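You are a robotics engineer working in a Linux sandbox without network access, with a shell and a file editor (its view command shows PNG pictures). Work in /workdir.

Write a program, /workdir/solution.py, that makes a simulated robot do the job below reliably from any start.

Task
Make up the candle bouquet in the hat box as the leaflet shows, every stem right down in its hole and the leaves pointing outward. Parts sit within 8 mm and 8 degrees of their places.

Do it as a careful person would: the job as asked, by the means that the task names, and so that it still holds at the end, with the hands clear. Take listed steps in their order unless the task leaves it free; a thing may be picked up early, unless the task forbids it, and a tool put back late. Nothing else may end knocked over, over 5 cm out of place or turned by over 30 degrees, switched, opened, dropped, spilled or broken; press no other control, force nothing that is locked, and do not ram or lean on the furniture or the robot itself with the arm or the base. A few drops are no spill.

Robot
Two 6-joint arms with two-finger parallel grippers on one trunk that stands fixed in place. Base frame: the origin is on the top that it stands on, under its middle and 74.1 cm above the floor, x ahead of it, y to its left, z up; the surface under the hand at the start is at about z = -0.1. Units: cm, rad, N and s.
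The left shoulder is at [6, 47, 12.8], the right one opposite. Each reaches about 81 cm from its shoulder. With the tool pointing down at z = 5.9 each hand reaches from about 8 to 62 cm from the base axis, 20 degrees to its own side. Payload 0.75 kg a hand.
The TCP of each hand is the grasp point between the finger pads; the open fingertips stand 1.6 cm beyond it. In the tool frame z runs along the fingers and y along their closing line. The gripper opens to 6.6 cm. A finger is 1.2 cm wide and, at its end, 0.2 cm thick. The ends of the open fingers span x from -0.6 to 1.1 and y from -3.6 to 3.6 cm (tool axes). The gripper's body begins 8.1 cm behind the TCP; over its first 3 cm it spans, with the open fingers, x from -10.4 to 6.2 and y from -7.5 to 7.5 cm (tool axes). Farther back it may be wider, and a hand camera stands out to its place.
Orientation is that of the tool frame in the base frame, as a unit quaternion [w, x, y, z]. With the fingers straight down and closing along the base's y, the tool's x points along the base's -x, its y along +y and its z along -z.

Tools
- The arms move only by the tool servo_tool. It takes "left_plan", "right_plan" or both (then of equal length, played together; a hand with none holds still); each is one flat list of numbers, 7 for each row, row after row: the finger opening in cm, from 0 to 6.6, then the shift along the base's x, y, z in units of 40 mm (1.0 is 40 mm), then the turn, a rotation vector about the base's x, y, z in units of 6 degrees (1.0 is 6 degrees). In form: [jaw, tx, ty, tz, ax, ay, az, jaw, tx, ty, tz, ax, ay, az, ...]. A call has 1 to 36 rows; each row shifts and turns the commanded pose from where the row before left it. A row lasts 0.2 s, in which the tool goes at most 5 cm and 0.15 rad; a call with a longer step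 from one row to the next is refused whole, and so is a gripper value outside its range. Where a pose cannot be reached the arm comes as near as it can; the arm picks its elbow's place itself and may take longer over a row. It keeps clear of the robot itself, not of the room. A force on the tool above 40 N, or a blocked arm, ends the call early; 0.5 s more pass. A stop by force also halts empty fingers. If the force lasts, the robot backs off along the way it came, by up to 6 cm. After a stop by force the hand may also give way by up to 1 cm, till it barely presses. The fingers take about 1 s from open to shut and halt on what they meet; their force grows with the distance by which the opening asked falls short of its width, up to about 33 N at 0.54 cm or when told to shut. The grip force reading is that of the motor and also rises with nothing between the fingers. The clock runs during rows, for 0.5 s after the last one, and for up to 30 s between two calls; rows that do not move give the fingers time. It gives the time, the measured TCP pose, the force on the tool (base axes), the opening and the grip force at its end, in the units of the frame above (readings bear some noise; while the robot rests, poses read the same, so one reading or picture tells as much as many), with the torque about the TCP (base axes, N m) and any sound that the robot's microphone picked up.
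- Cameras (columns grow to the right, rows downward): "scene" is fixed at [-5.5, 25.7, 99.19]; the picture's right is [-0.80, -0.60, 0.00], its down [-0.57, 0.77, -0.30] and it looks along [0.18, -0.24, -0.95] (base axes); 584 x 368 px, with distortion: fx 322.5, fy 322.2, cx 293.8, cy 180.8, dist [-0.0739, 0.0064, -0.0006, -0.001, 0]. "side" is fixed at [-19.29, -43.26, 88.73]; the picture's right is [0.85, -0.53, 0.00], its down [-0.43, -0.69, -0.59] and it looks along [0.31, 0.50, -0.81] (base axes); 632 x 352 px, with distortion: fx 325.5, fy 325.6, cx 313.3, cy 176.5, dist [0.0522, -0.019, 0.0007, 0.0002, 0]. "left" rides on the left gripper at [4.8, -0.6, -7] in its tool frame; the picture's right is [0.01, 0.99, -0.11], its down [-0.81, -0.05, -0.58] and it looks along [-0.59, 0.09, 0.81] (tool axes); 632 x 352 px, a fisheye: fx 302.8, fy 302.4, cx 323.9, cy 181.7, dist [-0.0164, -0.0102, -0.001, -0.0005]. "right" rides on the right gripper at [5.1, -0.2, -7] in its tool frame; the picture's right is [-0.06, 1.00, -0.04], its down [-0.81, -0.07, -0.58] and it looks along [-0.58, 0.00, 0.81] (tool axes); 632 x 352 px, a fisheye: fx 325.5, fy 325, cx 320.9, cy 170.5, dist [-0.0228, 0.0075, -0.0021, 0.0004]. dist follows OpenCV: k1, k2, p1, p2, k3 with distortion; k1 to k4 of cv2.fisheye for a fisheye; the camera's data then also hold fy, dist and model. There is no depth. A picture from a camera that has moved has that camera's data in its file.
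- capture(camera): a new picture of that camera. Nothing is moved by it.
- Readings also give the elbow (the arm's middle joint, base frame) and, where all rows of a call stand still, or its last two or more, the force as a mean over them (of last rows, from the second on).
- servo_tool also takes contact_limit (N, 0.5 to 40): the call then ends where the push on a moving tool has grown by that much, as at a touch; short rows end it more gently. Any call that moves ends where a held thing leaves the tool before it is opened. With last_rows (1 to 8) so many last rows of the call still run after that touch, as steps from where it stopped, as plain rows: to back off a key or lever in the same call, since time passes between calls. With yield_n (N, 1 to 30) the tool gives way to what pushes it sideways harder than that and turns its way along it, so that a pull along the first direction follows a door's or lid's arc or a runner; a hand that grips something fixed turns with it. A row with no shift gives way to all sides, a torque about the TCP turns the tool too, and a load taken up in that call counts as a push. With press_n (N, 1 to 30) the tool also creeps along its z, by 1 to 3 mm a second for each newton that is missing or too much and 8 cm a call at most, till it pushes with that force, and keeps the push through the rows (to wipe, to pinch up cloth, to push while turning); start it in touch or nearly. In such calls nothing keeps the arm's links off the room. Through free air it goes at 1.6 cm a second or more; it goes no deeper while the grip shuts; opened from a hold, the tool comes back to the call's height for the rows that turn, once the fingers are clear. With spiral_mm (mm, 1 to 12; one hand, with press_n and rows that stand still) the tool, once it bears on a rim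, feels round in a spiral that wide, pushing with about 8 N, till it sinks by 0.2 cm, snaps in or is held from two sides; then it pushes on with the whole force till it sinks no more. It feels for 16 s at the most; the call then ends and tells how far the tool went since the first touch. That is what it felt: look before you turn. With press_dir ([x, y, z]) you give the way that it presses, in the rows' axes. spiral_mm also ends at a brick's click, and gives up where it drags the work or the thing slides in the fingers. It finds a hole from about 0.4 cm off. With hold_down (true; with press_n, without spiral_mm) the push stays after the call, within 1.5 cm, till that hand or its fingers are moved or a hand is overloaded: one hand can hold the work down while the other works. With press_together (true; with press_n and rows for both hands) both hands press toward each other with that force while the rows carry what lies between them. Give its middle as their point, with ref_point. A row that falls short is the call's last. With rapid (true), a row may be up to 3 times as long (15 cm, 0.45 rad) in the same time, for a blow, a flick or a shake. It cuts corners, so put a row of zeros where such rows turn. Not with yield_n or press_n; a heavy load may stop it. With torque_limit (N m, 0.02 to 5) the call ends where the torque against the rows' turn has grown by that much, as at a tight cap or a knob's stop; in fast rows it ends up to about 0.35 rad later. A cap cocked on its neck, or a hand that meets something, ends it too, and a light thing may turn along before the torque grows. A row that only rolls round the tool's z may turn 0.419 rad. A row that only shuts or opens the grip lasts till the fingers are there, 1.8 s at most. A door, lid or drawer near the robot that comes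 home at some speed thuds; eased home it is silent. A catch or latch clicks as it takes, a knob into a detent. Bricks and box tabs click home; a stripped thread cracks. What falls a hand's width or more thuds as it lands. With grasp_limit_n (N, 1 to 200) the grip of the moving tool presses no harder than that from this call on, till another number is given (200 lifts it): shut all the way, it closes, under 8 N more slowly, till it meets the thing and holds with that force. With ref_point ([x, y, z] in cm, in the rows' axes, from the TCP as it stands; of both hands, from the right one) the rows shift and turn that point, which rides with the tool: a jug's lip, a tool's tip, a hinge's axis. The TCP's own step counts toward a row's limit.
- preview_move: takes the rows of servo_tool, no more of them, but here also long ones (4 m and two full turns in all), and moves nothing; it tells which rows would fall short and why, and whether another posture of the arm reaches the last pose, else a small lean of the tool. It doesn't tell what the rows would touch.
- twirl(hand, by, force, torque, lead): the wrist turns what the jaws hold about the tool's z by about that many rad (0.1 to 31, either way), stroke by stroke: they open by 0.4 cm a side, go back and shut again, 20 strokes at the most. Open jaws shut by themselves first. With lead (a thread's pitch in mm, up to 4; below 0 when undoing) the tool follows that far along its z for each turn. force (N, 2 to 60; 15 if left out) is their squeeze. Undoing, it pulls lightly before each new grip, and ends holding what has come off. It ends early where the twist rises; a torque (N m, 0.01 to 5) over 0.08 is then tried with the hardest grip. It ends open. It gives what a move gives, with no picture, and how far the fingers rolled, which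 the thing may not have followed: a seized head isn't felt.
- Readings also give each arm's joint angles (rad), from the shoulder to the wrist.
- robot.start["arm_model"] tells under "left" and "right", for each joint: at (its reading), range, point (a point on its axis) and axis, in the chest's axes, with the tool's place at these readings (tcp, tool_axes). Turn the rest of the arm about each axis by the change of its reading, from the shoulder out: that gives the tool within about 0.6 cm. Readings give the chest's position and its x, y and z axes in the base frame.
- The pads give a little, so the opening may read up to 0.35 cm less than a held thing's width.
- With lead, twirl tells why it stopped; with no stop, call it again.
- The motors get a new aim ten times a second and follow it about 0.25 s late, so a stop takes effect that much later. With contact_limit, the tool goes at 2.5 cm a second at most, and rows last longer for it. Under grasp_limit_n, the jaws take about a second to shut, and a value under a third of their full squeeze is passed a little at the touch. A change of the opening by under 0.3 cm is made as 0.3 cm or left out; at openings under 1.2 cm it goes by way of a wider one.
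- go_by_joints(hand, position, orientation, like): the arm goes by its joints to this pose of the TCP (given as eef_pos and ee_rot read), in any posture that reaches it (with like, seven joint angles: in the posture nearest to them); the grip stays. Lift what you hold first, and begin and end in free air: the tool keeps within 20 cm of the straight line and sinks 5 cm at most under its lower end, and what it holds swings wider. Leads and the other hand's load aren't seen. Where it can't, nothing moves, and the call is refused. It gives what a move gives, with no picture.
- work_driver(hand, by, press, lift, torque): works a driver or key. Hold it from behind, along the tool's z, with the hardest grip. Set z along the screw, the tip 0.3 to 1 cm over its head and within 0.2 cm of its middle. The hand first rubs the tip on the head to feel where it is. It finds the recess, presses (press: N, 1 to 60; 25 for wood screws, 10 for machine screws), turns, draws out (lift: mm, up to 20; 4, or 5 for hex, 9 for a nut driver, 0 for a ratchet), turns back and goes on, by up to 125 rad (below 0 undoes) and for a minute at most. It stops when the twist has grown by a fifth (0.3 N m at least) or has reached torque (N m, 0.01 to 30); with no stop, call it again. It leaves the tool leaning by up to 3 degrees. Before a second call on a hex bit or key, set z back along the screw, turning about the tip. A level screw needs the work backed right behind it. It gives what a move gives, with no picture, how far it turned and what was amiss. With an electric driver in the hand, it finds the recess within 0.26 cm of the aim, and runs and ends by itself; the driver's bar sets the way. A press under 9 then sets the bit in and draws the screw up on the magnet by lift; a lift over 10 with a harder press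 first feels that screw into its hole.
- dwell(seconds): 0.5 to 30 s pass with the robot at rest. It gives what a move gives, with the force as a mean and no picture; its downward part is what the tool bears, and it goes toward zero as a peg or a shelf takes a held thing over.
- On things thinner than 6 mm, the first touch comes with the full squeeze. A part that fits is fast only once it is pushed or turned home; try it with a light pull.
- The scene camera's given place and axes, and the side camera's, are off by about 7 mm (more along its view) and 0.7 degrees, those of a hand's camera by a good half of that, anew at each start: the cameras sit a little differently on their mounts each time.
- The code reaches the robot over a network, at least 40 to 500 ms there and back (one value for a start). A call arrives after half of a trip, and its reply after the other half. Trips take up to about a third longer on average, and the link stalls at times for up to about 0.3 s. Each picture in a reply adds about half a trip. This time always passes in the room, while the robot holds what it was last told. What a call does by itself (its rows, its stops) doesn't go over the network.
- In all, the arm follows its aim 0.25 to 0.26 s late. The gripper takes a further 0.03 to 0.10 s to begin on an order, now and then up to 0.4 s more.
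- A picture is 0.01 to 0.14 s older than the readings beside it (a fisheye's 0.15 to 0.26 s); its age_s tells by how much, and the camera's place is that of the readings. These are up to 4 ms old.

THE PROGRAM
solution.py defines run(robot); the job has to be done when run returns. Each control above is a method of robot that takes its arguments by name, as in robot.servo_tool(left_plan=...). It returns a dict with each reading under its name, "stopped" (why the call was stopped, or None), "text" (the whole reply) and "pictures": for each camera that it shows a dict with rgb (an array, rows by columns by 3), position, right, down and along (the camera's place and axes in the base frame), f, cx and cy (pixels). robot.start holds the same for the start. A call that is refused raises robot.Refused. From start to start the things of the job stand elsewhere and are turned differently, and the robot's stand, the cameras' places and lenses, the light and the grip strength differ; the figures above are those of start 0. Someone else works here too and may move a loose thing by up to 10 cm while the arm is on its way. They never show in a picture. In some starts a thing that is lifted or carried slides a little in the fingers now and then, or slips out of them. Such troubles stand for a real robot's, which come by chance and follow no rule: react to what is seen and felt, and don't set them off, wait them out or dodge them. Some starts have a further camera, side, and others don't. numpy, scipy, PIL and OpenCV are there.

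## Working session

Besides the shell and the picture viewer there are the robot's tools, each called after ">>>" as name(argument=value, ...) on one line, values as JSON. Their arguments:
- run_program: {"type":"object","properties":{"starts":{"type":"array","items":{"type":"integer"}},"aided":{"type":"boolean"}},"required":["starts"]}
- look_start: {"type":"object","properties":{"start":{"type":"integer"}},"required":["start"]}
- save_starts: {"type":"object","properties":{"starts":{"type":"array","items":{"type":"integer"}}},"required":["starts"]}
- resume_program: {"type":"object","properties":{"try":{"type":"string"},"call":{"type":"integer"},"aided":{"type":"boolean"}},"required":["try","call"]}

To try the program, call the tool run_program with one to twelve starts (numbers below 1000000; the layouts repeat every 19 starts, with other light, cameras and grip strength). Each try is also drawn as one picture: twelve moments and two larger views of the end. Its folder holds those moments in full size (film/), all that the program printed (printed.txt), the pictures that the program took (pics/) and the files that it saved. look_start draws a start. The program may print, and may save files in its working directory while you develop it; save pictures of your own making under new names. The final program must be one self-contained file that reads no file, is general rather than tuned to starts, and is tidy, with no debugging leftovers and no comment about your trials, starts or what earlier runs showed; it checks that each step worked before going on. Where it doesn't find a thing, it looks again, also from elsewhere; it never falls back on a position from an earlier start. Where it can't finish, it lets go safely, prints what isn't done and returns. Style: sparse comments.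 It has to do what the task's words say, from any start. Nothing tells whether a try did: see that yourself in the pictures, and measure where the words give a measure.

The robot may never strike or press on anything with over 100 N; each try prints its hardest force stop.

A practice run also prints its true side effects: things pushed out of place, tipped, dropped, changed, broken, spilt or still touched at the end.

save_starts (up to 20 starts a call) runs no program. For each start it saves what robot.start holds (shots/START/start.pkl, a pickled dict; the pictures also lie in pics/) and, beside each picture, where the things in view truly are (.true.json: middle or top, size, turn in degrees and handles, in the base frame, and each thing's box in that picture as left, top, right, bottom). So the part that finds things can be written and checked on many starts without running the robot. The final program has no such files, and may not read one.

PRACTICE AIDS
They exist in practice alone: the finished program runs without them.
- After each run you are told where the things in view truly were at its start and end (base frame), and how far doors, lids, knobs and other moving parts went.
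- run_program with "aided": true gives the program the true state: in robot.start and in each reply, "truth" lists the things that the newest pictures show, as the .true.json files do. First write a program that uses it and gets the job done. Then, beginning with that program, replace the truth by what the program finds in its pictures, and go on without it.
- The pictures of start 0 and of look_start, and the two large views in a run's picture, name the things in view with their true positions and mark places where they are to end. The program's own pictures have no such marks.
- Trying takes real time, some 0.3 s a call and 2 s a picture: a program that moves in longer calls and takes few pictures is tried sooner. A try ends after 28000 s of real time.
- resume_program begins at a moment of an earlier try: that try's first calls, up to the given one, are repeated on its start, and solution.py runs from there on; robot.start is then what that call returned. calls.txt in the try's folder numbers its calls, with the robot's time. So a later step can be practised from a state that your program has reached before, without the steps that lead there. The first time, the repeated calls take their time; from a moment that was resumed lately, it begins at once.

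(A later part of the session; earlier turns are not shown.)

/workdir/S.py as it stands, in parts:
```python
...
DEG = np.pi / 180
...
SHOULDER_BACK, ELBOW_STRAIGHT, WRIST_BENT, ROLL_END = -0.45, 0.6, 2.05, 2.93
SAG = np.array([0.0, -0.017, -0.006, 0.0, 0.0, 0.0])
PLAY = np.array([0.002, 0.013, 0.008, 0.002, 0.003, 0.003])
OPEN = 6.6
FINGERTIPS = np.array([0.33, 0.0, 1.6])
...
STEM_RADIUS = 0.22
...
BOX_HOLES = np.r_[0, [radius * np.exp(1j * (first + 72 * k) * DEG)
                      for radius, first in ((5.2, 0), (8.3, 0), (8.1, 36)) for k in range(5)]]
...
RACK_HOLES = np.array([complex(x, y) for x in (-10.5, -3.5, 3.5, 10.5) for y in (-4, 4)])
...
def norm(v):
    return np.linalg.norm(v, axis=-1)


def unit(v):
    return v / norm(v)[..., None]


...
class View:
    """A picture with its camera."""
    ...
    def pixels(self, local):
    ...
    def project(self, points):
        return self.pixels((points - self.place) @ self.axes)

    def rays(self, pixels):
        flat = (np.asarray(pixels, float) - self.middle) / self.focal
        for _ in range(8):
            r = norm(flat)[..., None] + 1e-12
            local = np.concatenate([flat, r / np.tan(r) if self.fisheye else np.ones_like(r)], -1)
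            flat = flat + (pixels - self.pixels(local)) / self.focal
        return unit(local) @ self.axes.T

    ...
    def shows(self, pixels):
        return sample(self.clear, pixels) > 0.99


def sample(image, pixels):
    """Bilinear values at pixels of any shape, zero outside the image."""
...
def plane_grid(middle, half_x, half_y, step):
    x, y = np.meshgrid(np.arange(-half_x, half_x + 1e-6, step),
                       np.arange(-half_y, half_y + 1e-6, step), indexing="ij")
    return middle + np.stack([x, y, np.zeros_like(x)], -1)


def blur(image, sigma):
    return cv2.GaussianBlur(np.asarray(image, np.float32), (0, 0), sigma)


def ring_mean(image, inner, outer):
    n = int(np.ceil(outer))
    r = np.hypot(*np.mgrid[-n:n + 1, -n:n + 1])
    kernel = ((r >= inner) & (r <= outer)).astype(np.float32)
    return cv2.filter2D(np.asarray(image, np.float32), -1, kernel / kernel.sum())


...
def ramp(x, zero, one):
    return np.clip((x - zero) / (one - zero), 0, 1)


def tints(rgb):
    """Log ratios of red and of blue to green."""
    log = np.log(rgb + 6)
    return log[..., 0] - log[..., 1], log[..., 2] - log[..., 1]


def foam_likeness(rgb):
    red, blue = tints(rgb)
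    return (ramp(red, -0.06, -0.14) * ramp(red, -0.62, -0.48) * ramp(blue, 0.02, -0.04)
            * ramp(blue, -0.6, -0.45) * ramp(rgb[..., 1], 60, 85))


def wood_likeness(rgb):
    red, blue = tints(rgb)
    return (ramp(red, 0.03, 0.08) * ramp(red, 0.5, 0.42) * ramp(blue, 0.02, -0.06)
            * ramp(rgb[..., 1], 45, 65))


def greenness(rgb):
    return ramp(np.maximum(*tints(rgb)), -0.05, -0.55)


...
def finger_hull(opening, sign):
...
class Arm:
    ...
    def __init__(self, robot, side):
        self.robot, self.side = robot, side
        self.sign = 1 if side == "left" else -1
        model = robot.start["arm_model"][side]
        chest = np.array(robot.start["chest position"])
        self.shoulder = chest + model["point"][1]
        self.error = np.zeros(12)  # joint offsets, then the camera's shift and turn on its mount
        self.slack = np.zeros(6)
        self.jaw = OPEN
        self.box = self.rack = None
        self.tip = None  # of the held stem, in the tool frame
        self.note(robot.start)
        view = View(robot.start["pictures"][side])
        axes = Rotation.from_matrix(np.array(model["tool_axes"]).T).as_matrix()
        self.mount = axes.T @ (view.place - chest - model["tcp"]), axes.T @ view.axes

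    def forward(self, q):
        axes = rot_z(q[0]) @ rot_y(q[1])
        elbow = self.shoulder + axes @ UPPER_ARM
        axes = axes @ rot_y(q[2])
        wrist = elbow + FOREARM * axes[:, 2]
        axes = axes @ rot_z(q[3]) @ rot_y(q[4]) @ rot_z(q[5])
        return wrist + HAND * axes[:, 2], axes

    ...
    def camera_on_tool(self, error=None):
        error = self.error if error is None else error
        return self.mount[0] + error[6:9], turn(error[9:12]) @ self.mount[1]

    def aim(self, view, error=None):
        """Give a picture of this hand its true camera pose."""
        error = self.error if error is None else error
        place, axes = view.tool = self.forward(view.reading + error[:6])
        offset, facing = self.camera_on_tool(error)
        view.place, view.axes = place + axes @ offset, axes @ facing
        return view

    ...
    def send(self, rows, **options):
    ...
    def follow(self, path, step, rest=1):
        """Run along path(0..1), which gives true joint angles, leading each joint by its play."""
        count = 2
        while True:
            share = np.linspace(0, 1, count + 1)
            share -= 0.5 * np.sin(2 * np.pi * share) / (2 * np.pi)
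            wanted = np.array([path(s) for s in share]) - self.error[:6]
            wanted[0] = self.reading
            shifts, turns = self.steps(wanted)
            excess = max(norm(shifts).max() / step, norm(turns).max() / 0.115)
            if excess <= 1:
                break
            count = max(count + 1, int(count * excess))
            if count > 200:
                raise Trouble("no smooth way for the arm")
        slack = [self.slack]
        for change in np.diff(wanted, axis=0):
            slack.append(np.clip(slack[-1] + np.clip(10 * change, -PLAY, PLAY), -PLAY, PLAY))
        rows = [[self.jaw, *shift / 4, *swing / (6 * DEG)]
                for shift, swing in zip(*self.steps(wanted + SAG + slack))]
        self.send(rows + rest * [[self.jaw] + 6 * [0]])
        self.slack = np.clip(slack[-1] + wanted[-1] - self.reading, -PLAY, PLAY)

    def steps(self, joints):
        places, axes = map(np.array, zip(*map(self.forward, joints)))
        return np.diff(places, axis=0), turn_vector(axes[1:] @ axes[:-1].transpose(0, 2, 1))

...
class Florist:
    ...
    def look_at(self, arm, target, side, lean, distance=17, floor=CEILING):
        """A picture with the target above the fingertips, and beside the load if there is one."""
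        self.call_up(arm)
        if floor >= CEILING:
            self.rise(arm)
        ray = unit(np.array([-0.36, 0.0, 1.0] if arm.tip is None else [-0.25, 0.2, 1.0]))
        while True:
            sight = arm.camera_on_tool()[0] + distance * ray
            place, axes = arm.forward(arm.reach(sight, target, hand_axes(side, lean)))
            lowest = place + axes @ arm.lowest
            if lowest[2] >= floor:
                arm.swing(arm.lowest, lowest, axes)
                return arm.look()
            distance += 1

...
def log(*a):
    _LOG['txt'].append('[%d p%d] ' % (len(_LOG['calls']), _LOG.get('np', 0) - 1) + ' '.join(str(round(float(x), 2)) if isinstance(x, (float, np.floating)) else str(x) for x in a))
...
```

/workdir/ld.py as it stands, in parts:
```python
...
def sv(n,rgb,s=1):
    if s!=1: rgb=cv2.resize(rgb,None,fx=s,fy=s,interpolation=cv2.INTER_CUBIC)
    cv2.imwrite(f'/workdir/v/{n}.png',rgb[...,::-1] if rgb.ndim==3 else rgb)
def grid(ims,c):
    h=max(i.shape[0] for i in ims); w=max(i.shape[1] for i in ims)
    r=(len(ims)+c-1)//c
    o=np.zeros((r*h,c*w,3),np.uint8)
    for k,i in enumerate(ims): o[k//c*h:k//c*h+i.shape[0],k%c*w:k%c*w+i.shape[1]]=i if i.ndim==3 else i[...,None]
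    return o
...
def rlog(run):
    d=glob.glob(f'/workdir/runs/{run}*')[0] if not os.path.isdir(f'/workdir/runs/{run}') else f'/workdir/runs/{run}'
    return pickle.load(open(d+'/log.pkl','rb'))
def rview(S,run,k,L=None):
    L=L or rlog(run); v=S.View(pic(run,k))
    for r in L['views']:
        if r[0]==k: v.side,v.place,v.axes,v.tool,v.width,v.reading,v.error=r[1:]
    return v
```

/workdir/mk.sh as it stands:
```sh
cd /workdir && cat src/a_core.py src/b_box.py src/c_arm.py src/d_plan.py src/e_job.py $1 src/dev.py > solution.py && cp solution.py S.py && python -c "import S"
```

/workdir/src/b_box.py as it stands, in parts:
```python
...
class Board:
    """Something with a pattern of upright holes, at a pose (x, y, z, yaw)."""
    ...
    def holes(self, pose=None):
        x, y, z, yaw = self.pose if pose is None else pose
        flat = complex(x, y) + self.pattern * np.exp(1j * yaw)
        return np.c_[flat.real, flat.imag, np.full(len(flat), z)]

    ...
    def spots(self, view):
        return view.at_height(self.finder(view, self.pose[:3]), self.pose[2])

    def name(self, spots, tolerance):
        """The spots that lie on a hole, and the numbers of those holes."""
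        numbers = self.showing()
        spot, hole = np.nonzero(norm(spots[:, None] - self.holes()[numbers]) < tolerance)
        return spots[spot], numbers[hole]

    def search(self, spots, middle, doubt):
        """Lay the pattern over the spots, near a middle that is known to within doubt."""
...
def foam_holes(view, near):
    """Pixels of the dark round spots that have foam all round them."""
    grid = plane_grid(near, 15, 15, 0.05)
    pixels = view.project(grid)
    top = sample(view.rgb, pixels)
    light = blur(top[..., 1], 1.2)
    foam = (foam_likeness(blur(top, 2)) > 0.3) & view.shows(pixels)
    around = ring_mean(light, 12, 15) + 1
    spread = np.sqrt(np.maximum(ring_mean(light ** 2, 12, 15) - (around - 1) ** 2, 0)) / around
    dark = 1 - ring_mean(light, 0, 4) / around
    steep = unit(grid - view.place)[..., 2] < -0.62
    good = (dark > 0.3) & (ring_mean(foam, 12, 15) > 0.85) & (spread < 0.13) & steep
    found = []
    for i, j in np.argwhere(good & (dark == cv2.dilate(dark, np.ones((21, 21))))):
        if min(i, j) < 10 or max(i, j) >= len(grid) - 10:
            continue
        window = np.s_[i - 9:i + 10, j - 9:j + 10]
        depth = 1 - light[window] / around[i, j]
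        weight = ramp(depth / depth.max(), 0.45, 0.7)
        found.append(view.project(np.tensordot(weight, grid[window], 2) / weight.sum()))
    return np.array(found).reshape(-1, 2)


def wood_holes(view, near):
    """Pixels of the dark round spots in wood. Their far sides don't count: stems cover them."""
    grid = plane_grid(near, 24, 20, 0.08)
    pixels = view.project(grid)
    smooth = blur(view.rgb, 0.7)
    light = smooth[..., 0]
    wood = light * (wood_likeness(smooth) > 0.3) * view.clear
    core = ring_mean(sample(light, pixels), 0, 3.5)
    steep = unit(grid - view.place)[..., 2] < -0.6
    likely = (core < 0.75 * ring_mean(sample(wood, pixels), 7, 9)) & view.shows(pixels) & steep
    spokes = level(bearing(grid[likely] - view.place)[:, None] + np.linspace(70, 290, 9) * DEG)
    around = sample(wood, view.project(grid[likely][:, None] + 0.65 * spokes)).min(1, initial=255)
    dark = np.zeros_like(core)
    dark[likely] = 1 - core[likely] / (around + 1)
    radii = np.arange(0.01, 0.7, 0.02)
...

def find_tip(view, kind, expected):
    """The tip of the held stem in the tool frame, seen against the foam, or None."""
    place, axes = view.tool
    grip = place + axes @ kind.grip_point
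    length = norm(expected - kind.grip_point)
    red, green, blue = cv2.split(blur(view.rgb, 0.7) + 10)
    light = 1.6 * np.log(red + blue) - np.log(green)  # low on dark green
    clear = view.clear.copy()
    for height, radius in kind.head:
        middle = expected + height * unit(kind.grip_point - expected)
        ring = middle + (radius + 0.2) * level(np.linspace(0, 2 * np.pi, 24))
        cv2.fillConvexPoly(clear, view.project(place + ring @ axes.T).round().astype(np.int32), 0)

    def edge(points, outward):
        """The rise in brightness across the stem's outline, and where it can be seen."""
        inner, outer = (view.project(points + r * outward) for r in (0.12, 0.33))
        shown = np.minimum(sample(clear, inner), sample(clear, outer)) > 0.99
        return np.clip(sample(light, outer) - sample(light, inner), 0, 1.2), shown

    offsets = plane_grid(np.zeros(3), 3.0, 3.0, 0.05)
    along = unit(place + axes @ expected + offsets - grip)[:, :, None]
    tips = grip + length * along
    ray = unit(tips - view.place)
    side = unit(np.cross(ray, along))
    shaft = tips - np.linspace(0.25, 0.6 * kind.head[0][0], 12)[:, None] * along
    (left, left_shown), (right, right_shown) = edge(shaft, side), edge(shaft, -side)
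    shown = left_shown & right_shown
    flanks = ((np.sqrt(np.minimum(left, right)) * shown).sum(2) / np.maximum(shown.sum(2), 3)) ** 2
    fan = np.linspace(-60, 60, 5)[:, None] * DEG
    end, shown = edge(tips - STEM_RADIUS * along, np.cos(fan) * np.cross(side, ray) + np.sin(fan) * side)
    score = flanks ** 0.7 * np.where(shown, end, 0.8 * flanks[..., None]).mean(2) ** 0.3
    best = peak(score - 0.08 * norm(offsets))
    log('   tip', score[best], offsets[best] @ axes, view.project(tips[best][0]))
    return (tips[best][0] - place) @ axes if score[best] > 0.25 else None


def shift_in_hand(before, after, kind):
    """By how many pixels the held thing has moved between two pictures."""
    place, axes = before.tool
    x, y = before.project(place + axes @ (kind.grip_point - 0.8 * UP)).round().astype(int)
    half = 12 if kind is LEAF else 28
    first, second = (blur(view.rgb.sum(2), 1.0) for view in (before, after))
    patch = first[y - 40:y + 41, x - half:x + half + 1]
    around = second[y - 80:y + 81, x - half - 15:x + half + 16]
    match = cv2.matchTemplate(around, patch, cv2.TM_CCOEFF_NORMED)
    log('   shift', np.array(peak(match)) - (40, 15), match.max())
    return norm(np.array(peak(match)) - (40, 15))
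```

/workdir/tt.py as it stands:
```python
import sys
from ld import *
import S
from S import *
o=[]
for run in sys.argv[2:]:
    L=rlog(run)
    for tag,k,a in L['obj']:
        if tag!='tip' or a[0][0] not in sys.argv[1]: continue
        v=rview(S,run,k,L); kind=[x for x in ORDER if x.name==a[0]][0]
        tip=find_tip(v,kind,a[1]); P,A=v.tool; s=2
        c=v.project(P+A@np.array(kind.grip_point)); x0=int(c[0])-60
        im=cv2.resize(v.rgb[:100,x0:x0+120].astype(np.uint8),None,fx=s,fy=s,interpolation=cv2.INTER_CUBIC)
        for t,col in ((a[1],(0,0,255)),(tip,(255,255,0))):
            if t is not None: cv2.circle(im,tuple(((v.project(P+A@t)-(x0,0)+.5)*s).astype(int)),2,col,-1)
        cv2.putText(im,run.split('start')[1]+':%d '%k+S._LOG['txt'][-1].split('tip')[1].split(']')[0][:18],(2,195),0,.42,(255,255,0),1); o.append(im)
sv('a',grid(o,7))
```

```bash
cd /workdir && python - <<'EOF'
s=open('src/a_core.py').read()
s=s.replace('''SAG = np.array([0.0, -0.017, -0.006, 0.0, 0.0, 0.0])
PLAY = np.array([0.002, 0.013, 0.008, 0.002, 0.003, 0.003])
''','')
a=s.index('def wood_likeness'); b=s.index('def greenness')
s=s[:a]+'''def is_wood(rgb):
    red, blue = tints(rgb)
    return (red > -0.08) & (red < 0.5) & (blue < 0.04) & (red > blue + 0.08)


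'''+s[b:]
s=s.replace("ramp(np.maximum(*tints(rgb)), -0.05, -0.55)","ramp(np.maximum(*tints(rgb)), -0.02, -0.5)")
open('src/a_core.py','w').write(s)

s=open('src/b_box.py').read()
s=s.replace("(wood_likeness(smooth) > 0.3)","is_wood(smooth)")
s=s.replace("foam = (foam_likeness(blur(top, 2)) > 0.3) & view.shows(pixels)","foam = (np.mean(tints(blur(top, 2)), 0) < -0.06) & view.shows(pixels)")
s=s.replace("(ring_mean(foam, 12, 15) > 0.85) & (spread < 0.13) & steep","(ring_mean(foam, 12, 15) > 0.85) & (spread < 0.25 * dark) & steep")
s=s.replace("grid = plane_grid(near, 15, 15, 0.05)","grid = plane_grid(near, 13, 13, 0.05)")
a=s.index('def find_tip'); b=s.index('def shift_in_hand')
s=s[:a]+'''def find_tip(view, kind, expected):
    """The tip of the held stem in the tool frame, seen against the foam, or None."""
    place, axes = view.tool
    grip = np.array(kind.grip_point)
    length, along = norm(expected - grip), unit(expected - grip)

    def pixel(point):
        return view.project(place + point @ axes.T)

    head = [expected - height * along + (radius + 0.2, 0, 0) for height, radius in kind.head]
    base, aim = pixel(grip), pixel(expected)
    rows = np.arange(pixel(np.array(head))[:, 1].min(), 1, -0.5)
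    share = (rows - base[1]) / (aim[1] - base[1])
    halves = [norm(pixel(point + (0, STEM_RADIUS, 0)) - pixel(point)) for point in (grip, expected)]
    half = np.interp(share, (0, 1), halves)
    columns = base[0] + (aim[0] - base[0] + np.arange(-40, 40.1, 0.5)[:, None]) * share
    red, green, blue = cv2.split(blur(view.rgb, 0.8) + 10)

    def darkness(image):
        """For each line from the head and each row, how much darker it is than both its sides."""
        at = [sample(image, np.dstack(np.broadcast_arrays(columns + k * half, rows)))
              for k in (-1.7, -0.55, 0.55, 1.7)]
        return np.minimum(at[0] - at[1], at[3] - at[2])

    # Colour shows the stem against any ground, but fades toward the tip, which mirrors the foam.
    coloured, plain = darkness(1.6 * np.log(red + blue) - np.log(green)), darkness(np.log(red + blue))
    runs = np.cumsum(np.sqrt(np.clip(coloured, 0, 1)) - 0.22, 1)
    line = runs.max(1).argmax()
    profile = np.maximum(coloured[line], plain[line])
    end = np.cumsum(np.clip(profile, 0, 0.14) - 0.07).argmax()
    if end < 8:
        log('   tip none')
        return None
    last = slice(end - 8, end + 1)
    end += np.cumsum(profile[last] - 0.45 * profile[last].max()).argmax() - 8
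    found = np.array([columns[line, end], rows[end] + 0.25 * half[end]])
    if rows[end] < 4 and aim[1] < found[1]:
        found = base + (found - base) * (aim[1] - base[1]) / (found[1] - base[1])
    ray, eye = view.rays(found) @ axes, (view.place - place) @ axes - grip
    tip = grip + eye + ray * (np.sqrt(max((eye @ ray) ** 2 - eye @ eye + length ** 2, 0)) - eye @ ray)
    log('   tip', np.median(profile[:end + 1]), tip - expected, found)
    return tip


'''+s[b:]
open('src/b_box.py','w').write(s)

s=open('src/c_arm.py').read()
a=s.index('        slack = [self.slack]'); b=s.index('    def steps')
s=s[:a]+'''        sag, play = map(np.array, zip(*map(self.give, wanted)))
        slack = [self.slack]
        for change in np.diff(wanted, axis=0) / play[1:]:
            slack.append(np.clip(slack[-1] + np.clip(10 * change, -1, 1), -1, 1))
        rows = [[self.jaw, *shift / 4, *swing / (6 * DEG)]
                for shift, swing in zip(*self.steps(wanted + sag + play * slack))]
        self.send(rows + rest * [[self.jaw] + 6 * [0]])
        self.slack = np.clip(slack[-1] + (wanted[-1] - self.reading) / play[-1], -1, 1)

    def give(self, q):
        """How far the joints sag behind their aim, and how far friction holds them off it."""
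        out = norm((self.forward(q)[0] - self.shoulder)[:2])
        return (np.array([0, 0.002 - 0.00048 * out, -0.007, 0, 0, 0]),
                np.array([0.002, 0.0055 + 0.00024 * out, 0.008, 0.002, 0.0035, 0.003]))

'''+s[b:]
s=s.replace("        view = View(robot.start[\"pictures\"][side])\n","        self.lens = view = View(robot.start[\"pictures\"][side])\n")
s=s.replace('''    def aim(self''','''    def sight(self, pixel, distance):
        """The point of the tool frame that shows at a pixel."""
        offset, facing = self.camera_on_tool()
        return offset + distance * facing @ (self.lens.rays(np.array(pixel)) @ self.lens.axes)

    def aim(self''')
open('src/c_arm.py','w').write(s)

s=open('src/e_job.py').read()
s=s.replace('''        ray = unit(np.array([-0.36, 0.0, 1.0] if arm.tip is None else [-0.25, 0.2, 1.0]))
''','''        offset, facing = arm.camera_on_tool()
        column, row = arm.lens.pixels((FINGERTIPS - offset) @ facing)
        pixel = (column, 0.68 * row) if arm.tip is None else (column + 70, 0.42 * row)
''').replace("sight = arm.camera_on_tool()[0] + distance * ray","sight = arm.sight(pixel, distance)")
open('src/e_job.py','w').write(s)
EOF
sh mk.sh; python tt.py lwrb 012_start13 012_start4 011_start0; cat > th.py <<'EOF'
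import sys,re
from ld import *
import S
from S import *
o=[]; n=0
for run in sys.argv[2:]:
    L=rlog(run); txt=L['txt']; cal={a[0]:a for t,k,a in L['obj'] if t=='cal'}; filled=set(); hole=None; held=False; stat=np.zeros(4,int)
    for i,t in enumerate(txt):
        k=int(re.match(r'\[\d+ p(-?\d+)',t).group(1))
        if 'MOVE' in t:
            if hole is not None: filled.add(hole)
            slot,hole=map(int,re.search(r'slot (\d+) hole (\d+)',t).groups()); held=False
        if 'width' in t: held=True
        if '  track' not in t or held!=(sys.argv[1]=='box'): continue
        v=rview(S,run,k,L); P,A=v.tool
        for sg in (1,-1):
            h=finger_hull(v.width,sg); h=(h[:,None]+h[None]).reshape(-1,3)/2
            cv2.fillConvexPoly(v.clear,cv2.convexHull(v.project(P+h@A.T).round().astype(np.int32)),0)
        v.clear=cv2.erode(v.clear,np.ones((5,5)))
        B=Board(BOX_HOLES,foam_holes,cal[v.side][2],filled) if held else Board(RACK_HOLES,wood_holes,cal[v.side][3])
        sp=B.spots(v); _,num=B.name(sp,1.0)
        miss=(hole not in num) if held else not len(num); false=len(sp)-len(num); stat+=(1,len(num),miss,false)
        if miss or false:
            im=v.rgb.astype(np.uint8)
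            for p in v.project(sp): cv2.circle(im,tuple(p.astype(int)),11,(0,255,255),1)
            cv2.circle(im,tuple(v.project(B.holes()[hole if held else slot]).astype(int)),15,(255,255,0),1)
            cv2.putText(im,run[4:]+':%d'%k,(122,155),0,.5,(255,255,0),1); o.append(im[:160,120:520])
    print(run,'views, hits, missed, false',stat)
if o: sv('b',grid(o[:24],4))
EOF
python th.py box 012_start0 012_start13 012_start4
```

```text
012_start0 views, hits, missed, false [14 48  0  2]
012_start13 views, hits, missed, false [ 28 104   0   4]
012_start4 views, hits, missed, false [ 34 135   0  22]
```

View /workdir/v/a.png

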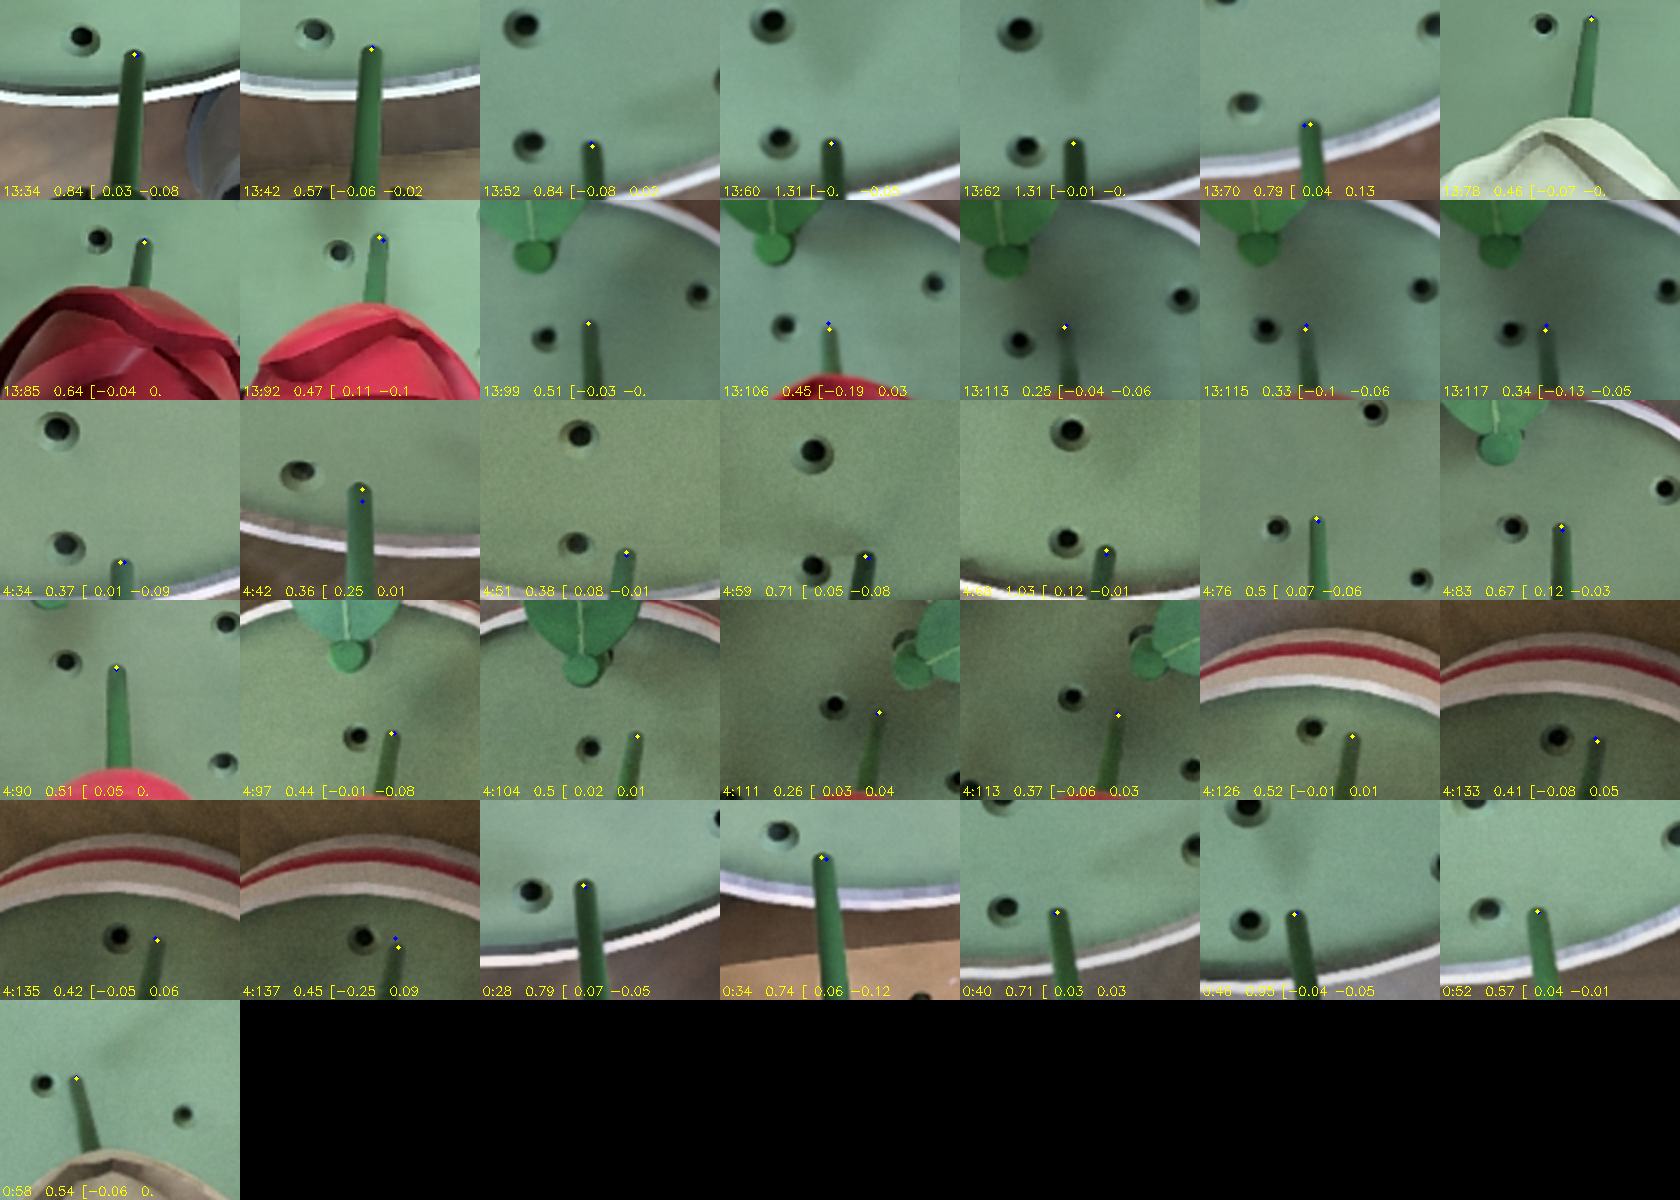

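View /workdir/v/b.png

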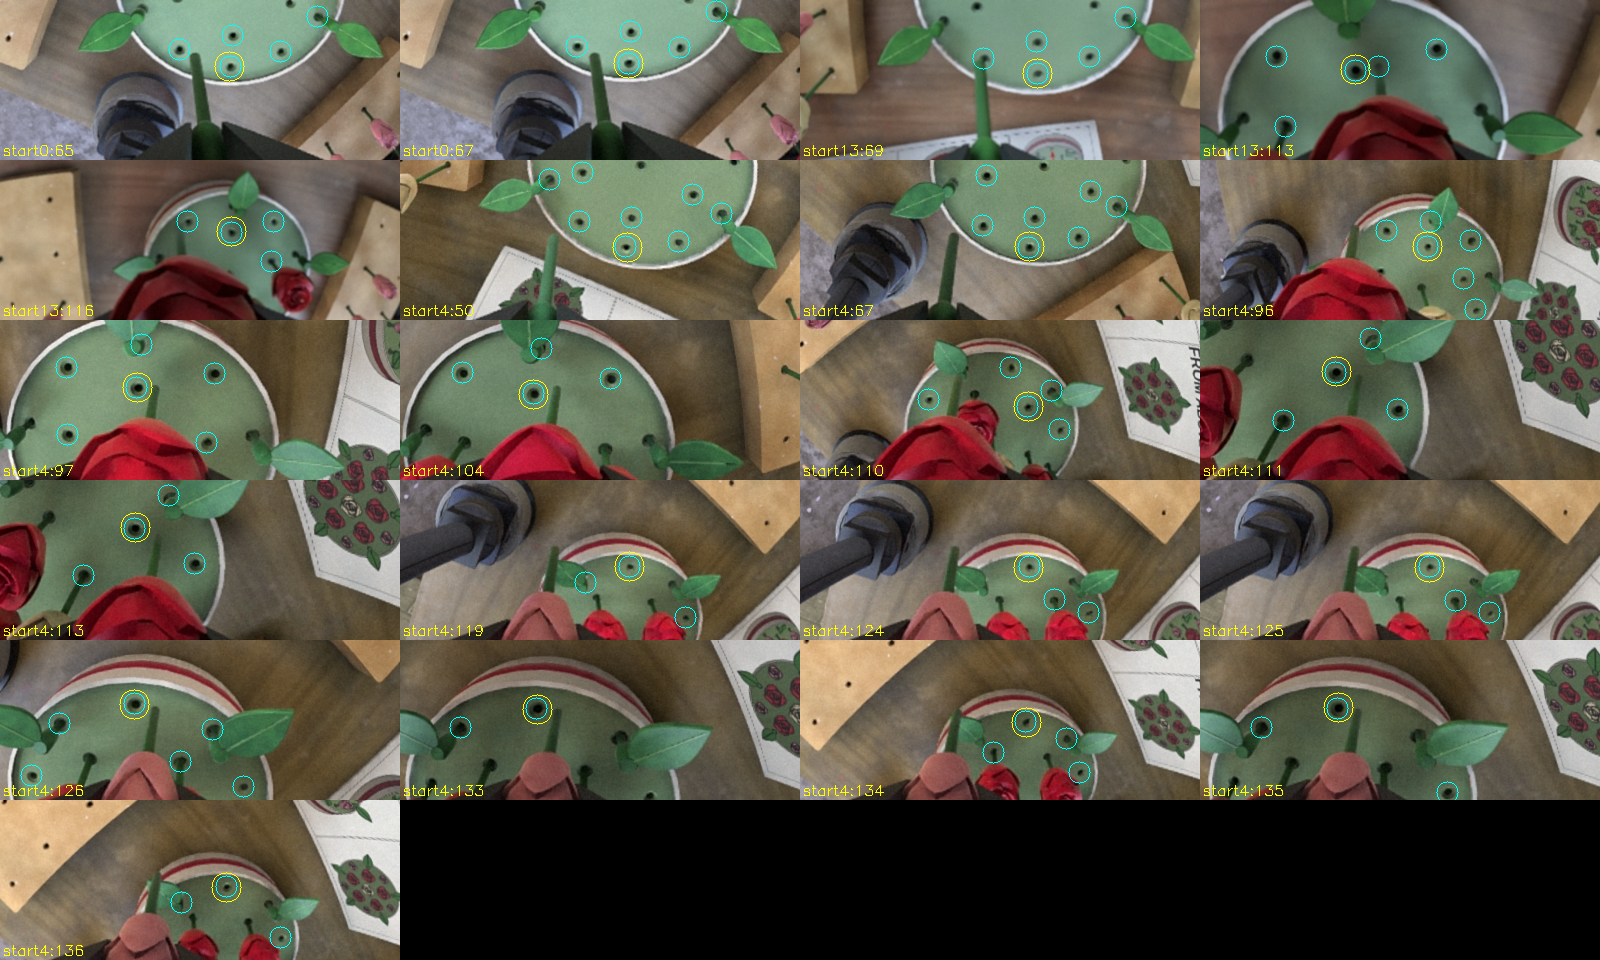

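```bash
cd /workdir && ls && cat mk.sh && wc -l src/*.py && cat src/a_core.py
```

```text
S.py
cal.pkl
cam0.py
lay.py
ld.py
mk.sh
old
pics
runs
shots
solution.py
src
start0
t1.py
t2.py
tc.py
th.py
tp.py
tt.py
v
views.pkl
cd /workdir && cat src/a_core.py src/b_box.py src/c_arm.py src/d_plan.py src/e_job.py $1 src/dev.py > solution.py && cp solution.py S.py && python -c "import S"
  223 src/a_core.py
  223 src/b_box.py
  260 src/c_arm.py
   97 src/d_plan.py
   52 src/dev.py
  286 src/e_job.py
 1141 total
"""Make up the candle bouquet: leaves, white rose, red roses, then buds.

Each arm first calibrates itself and its camera on the holes of the hat box and of its rack.
Lengths are in cm and angles in rad.
"""
import functools
import itertools
from dataclasses import dataclass

import cv2
import numpy as np
from scipy.optimize import brentq, least_squares, linear_sum_assignment
from scipy.spatial.transform import Rotation

UP = np.array([0.0, 0.0, 1.0])
DEG = np.pi / 180

UPPER_ARM, FOREARM, HAND = np.array([5.955, 0.0, 30.0]), 30.0, 19.98
SHOULDER_BACK, ELBOW_STRAIGHT, WRIST_BENT, ROLL_END = -0.45, 0.6, 2.05, 2.93
OPEN = 6.6
FINGERTIPS = np.array([0.33, 0.0, 1.6])
TRUNK = np.array([(0, 0, 3, 5.6), (0, 0, 7, 5), (0, 0, 10, 3.8)]
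                 + [(3.8 - 0.38 * z, 0, z, 2.6) for z in range(13, 40, 2)])

BOX_HEIGHT, BOX_DEPTH = 6.1, 3.4
RACK_HEIGHT, RACK_DEPTH = 3.6, 3.0
STEM_RADIUS = 0.22
CEILING = 19.0  # above every flower
SQUEEZE = 25


@dataclass(frozen=True)
class Kind:
    """A kind of stem. Heights count from its tip."""
    name: str
    head: tuple  # (height, radius) from the bottom up
    top: float
    grip_height: float
    grip_point: tuple  # where that height lies in the tool frame
    grip_width: float
    lean: float  # the hand's lean at which its camera sees the tip best


LEAF = Kind("leaf", ((5.3, 0.47), (6.0, 0.47), (6.5, 0.47)), 9.1, 5.5, (0.25, 0, 1.6), 0.95, 16 * DEG)
WHITE = Kind("white rose", ((10.0, 1.2), (11.4, 1.75), (12.8, 2.05)), 15.0, 12.7, (0.33, 0, 0.7), 3.75, 6 * DEG)
RED = Kind("red rose", ((7.5, 1.3), (9.0, 1.75), (10.6, 2.1)), 13.0, 10.4, (0.33, 0, 0.7), 3.8, 6 * DEG)
BUD = Kind("bud", ((6.0, 0.7), (7.2, 1.1), (8.4, 1.25), (9.6, 1.15)), 10.8, 8.4, (0.33, 0, 0.7), 2.2, 8 * DEG)
ORDER = LEAF, WHITE, RED, BUD

BOX_HOLES = np.r_[0, [radius * np.exp(1j * (first + 72 * k) * DEG)
                      for radius, first in ((5.2, 0), (8.3, 0), (8.1, 36)) for k in range(5)]]
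HOLE_KINDS = [WHITE] + 5 * [RED] + 5 * [LEAF] + 5 * [BUD]
RACK_HOLES = np.array([complex(x, y) for x in (-10.5, -3.5, 3.5, 10.5) for y in (-4, 4)])


class Trouble(Exception):
    """A step did not go as planned."""


class Slipped(Exception):
    """The held stem has left the fingers."""


# ---------------------------------------------------------------- geometry

def rot_y(a):
    c, s = np.cos(a), np.sin(a)
    return np.array([[c, 0, s], [0, 1, 0], [-s, 0, c]])


def rot_z(a):
    c, s = np.cos(a), np.sin(a)
    return np.array([[c, -s, 0], [s, c, 0], [0, 0, 1]])


def turn(vector):
    return cv2.Rodrigues(np.array(vector, float))[0]


def turn_vector(rotation):
    return Rotation.from_matrix(rotation).as_rotvec()


def wrap(angle, period=2 * np.pi):
    return (angle + period / 2) % period - period / 2


def norm(v):
    return np.linalg.norm(v, axis=-1)


def unit(v):
    return v / norm(v)[..., None]


def bearing(v):
    return np.arctan2(v[..., 1], v[..., 0])


def level(angle):
    return np.stack([np.cos(angle), np.sin(angle), np.zeros_like(angle)], -1)


def hand_axes(side_angle, lean=0.0):
    """Fingers down, the camera toward side_angle, the wrist leaning that way by lean."""
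    return rot_z(side_angle) @ rot_y(lean) @ np.diag([1.0, -1.0, -1.0])


# ---------------------------------------------------------------- pictures

class View:
    """A picture with its camera."""

    def __init__(self, picture):
        self.rgb = np.asarray(picture["rgb"], np.float32)
        self.place = np.array(picture["position"], float)
        axes = np.array([picture["right"], picture["down"], picture["along"]], float).T
        self.axes = Rotation.from_matrix(axes).as_matrix()
        self.focal = np.array([picture["f"], picture.get("fy", picture["f"])])
        self.middle = np.array([picture["cx"], picture["cy"]])
        self.dist = np.array(picture.get("dist", np.zeros(5)), float)
        self.fisheye = picture.get("model") == "fisheye"
        self.clear = np.ones(self.rgb.shape[:2], np.float32)
        self.reading = self.tool = None

    def pixels(self, local):
        d = self.dist
        if self.fisheye:
            r = np.hypot(local[..., 0], local[..., 1]) + 1e-12
            t = np.arctan2(r, local[..., 2])
            t2 = np.minimum(t * t, 1.7)
            bent = t * (1 + t2 * (d[0] + t2 * (d[1] + t2 * (d[2] + t2 * d[3]))))
            flat = local[..., :2] * (bent / r)[..., None]
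        else:
            x, y = local[..., 0] / local[..., 2], local[..., 1] / local[..., 2]
            r2 = x * x + y * y
            k = 1 + r2 * (d[0] + r2 * (d[1] + r2 * d[4]))
            flat = np.stack([x * k + 2 * d[2] * x * y + d[3] * (r2 + 2 * x * x),
                             y * k + d[2] * (r2 + 2 * y * y) + 2 * d[3] * x * y], -1)
        return flat * self.focal + self.middle

    def project(self, points):
        return self.pixels((points - self.place) @ self.axes)

    def rays(self, pixels):
        flat = (np.asarray(pixels, float) - self.middle) / self.focal
        for _ in range(8):
            r = norm(flat)[..., None] + 1e-12
            local = np.concatenate([flat, r / np.tan(r) if self.fisheye else np.ones_like(r)], -1)
            flat = flat + (pixels - self.pixels(local)) / self.focal
        return unit(local) @ self.axes.T

    def at_height(self, pixels, z):
        rays = self.rays(pixels)
        return self.place + rays * ((z - self.place[2]) / rays[..., 2])[..., None]

    def shows(self, pixels):
        return sample(self.clear, pixels) > 0.99


def sample(image, pixels):
    """Bilinear values at pixels of any shape, zero outside the image."""
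    flat = np.asarray(pixels, np.float32).reshape(-1, 2)
    count = len(flat)
    grid = np.zeros((count // 256 + 1, 256, 2), np.float32)
    grid.reshape(-1, 2)[:count] = flat
    values = cv2.remap(image, grid, None, cv2.INTER_LINEAR).reshape(-1, *image.shape[2:])
    return values[:count].reshape(np.shape(pixels)[:-1] + image.shape[2:])


def plane_grid(middle, half_x, half_y, step):
    x, y = np.meshgrid(np.arange(-half_x, half_x + 1e-6, step),
                       np.arange(-half_y, half_y + 1e-6, step), indexing="ij")
    return middle + np.stack([x, y, np.zeros_like(x)], -1)


def blur(image, sigma):
    return cv2.GaussianBlur(np.asarray(image, np.float32), (0, 0), sigma)


def ring_mean(image, inner, outer):
    n = int(np.ceil(outer))
    r = np.hypot(*np.mgrid[-n:n + 1, -n:n + 1])
    kernel = ((r >= inner) & (r <= outer)).astype(np.float32)
    return cv2.filter2D(np.asarray(image, np.float32), -1, kernel / kernel.sum())


def peak(score):
    return np.unravel_index(np.argmax(score), score.shape)


def ramp(x, zero, one):
    return np.clip((x - zero) / (one - zero), 0, 1)


def tints(rgb):
    """Log ratios of red and of blue to green."""
    log = np.log(rgb + 6)
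    return log[..., 0] - log[..., 1], log[..., 2] - log[..., 1]


def foam_likeness(rgb):
    red, blue = tints(rgb)
    return (ramp(red, -0.06, -0.14) * ramp(red, -0.62, -0.48) * ramp(blue, 0.02, -0.04)
            * ramp(blue, -0.6, -0.45) * ramp(rgb[..., 1], 60, 85))


def is_wood(rgb):
    red, blue = tints(rgb)
    return (red > -0.08) & (red < 0.5) & (blue < 0.04) & (red > blue + 0.08)


def greenness(rgb):
    return ramp(np.maximum(*tints(rgb)), -0.02, -0.5)


def petal_likeness(kind, rgb):
    blush = np.mean(tints(rgb), 0)
    if kind is RED:
        return ramp(blush, 0.3, 0.9)
    if kind is BUD:
        return ramp(blush, 0.0, 0.25) - ramp(blush, 0.4, 0.9)
    return 0.3 * ramp(abs(blush + 0.08), 0.3, 0.15)
```

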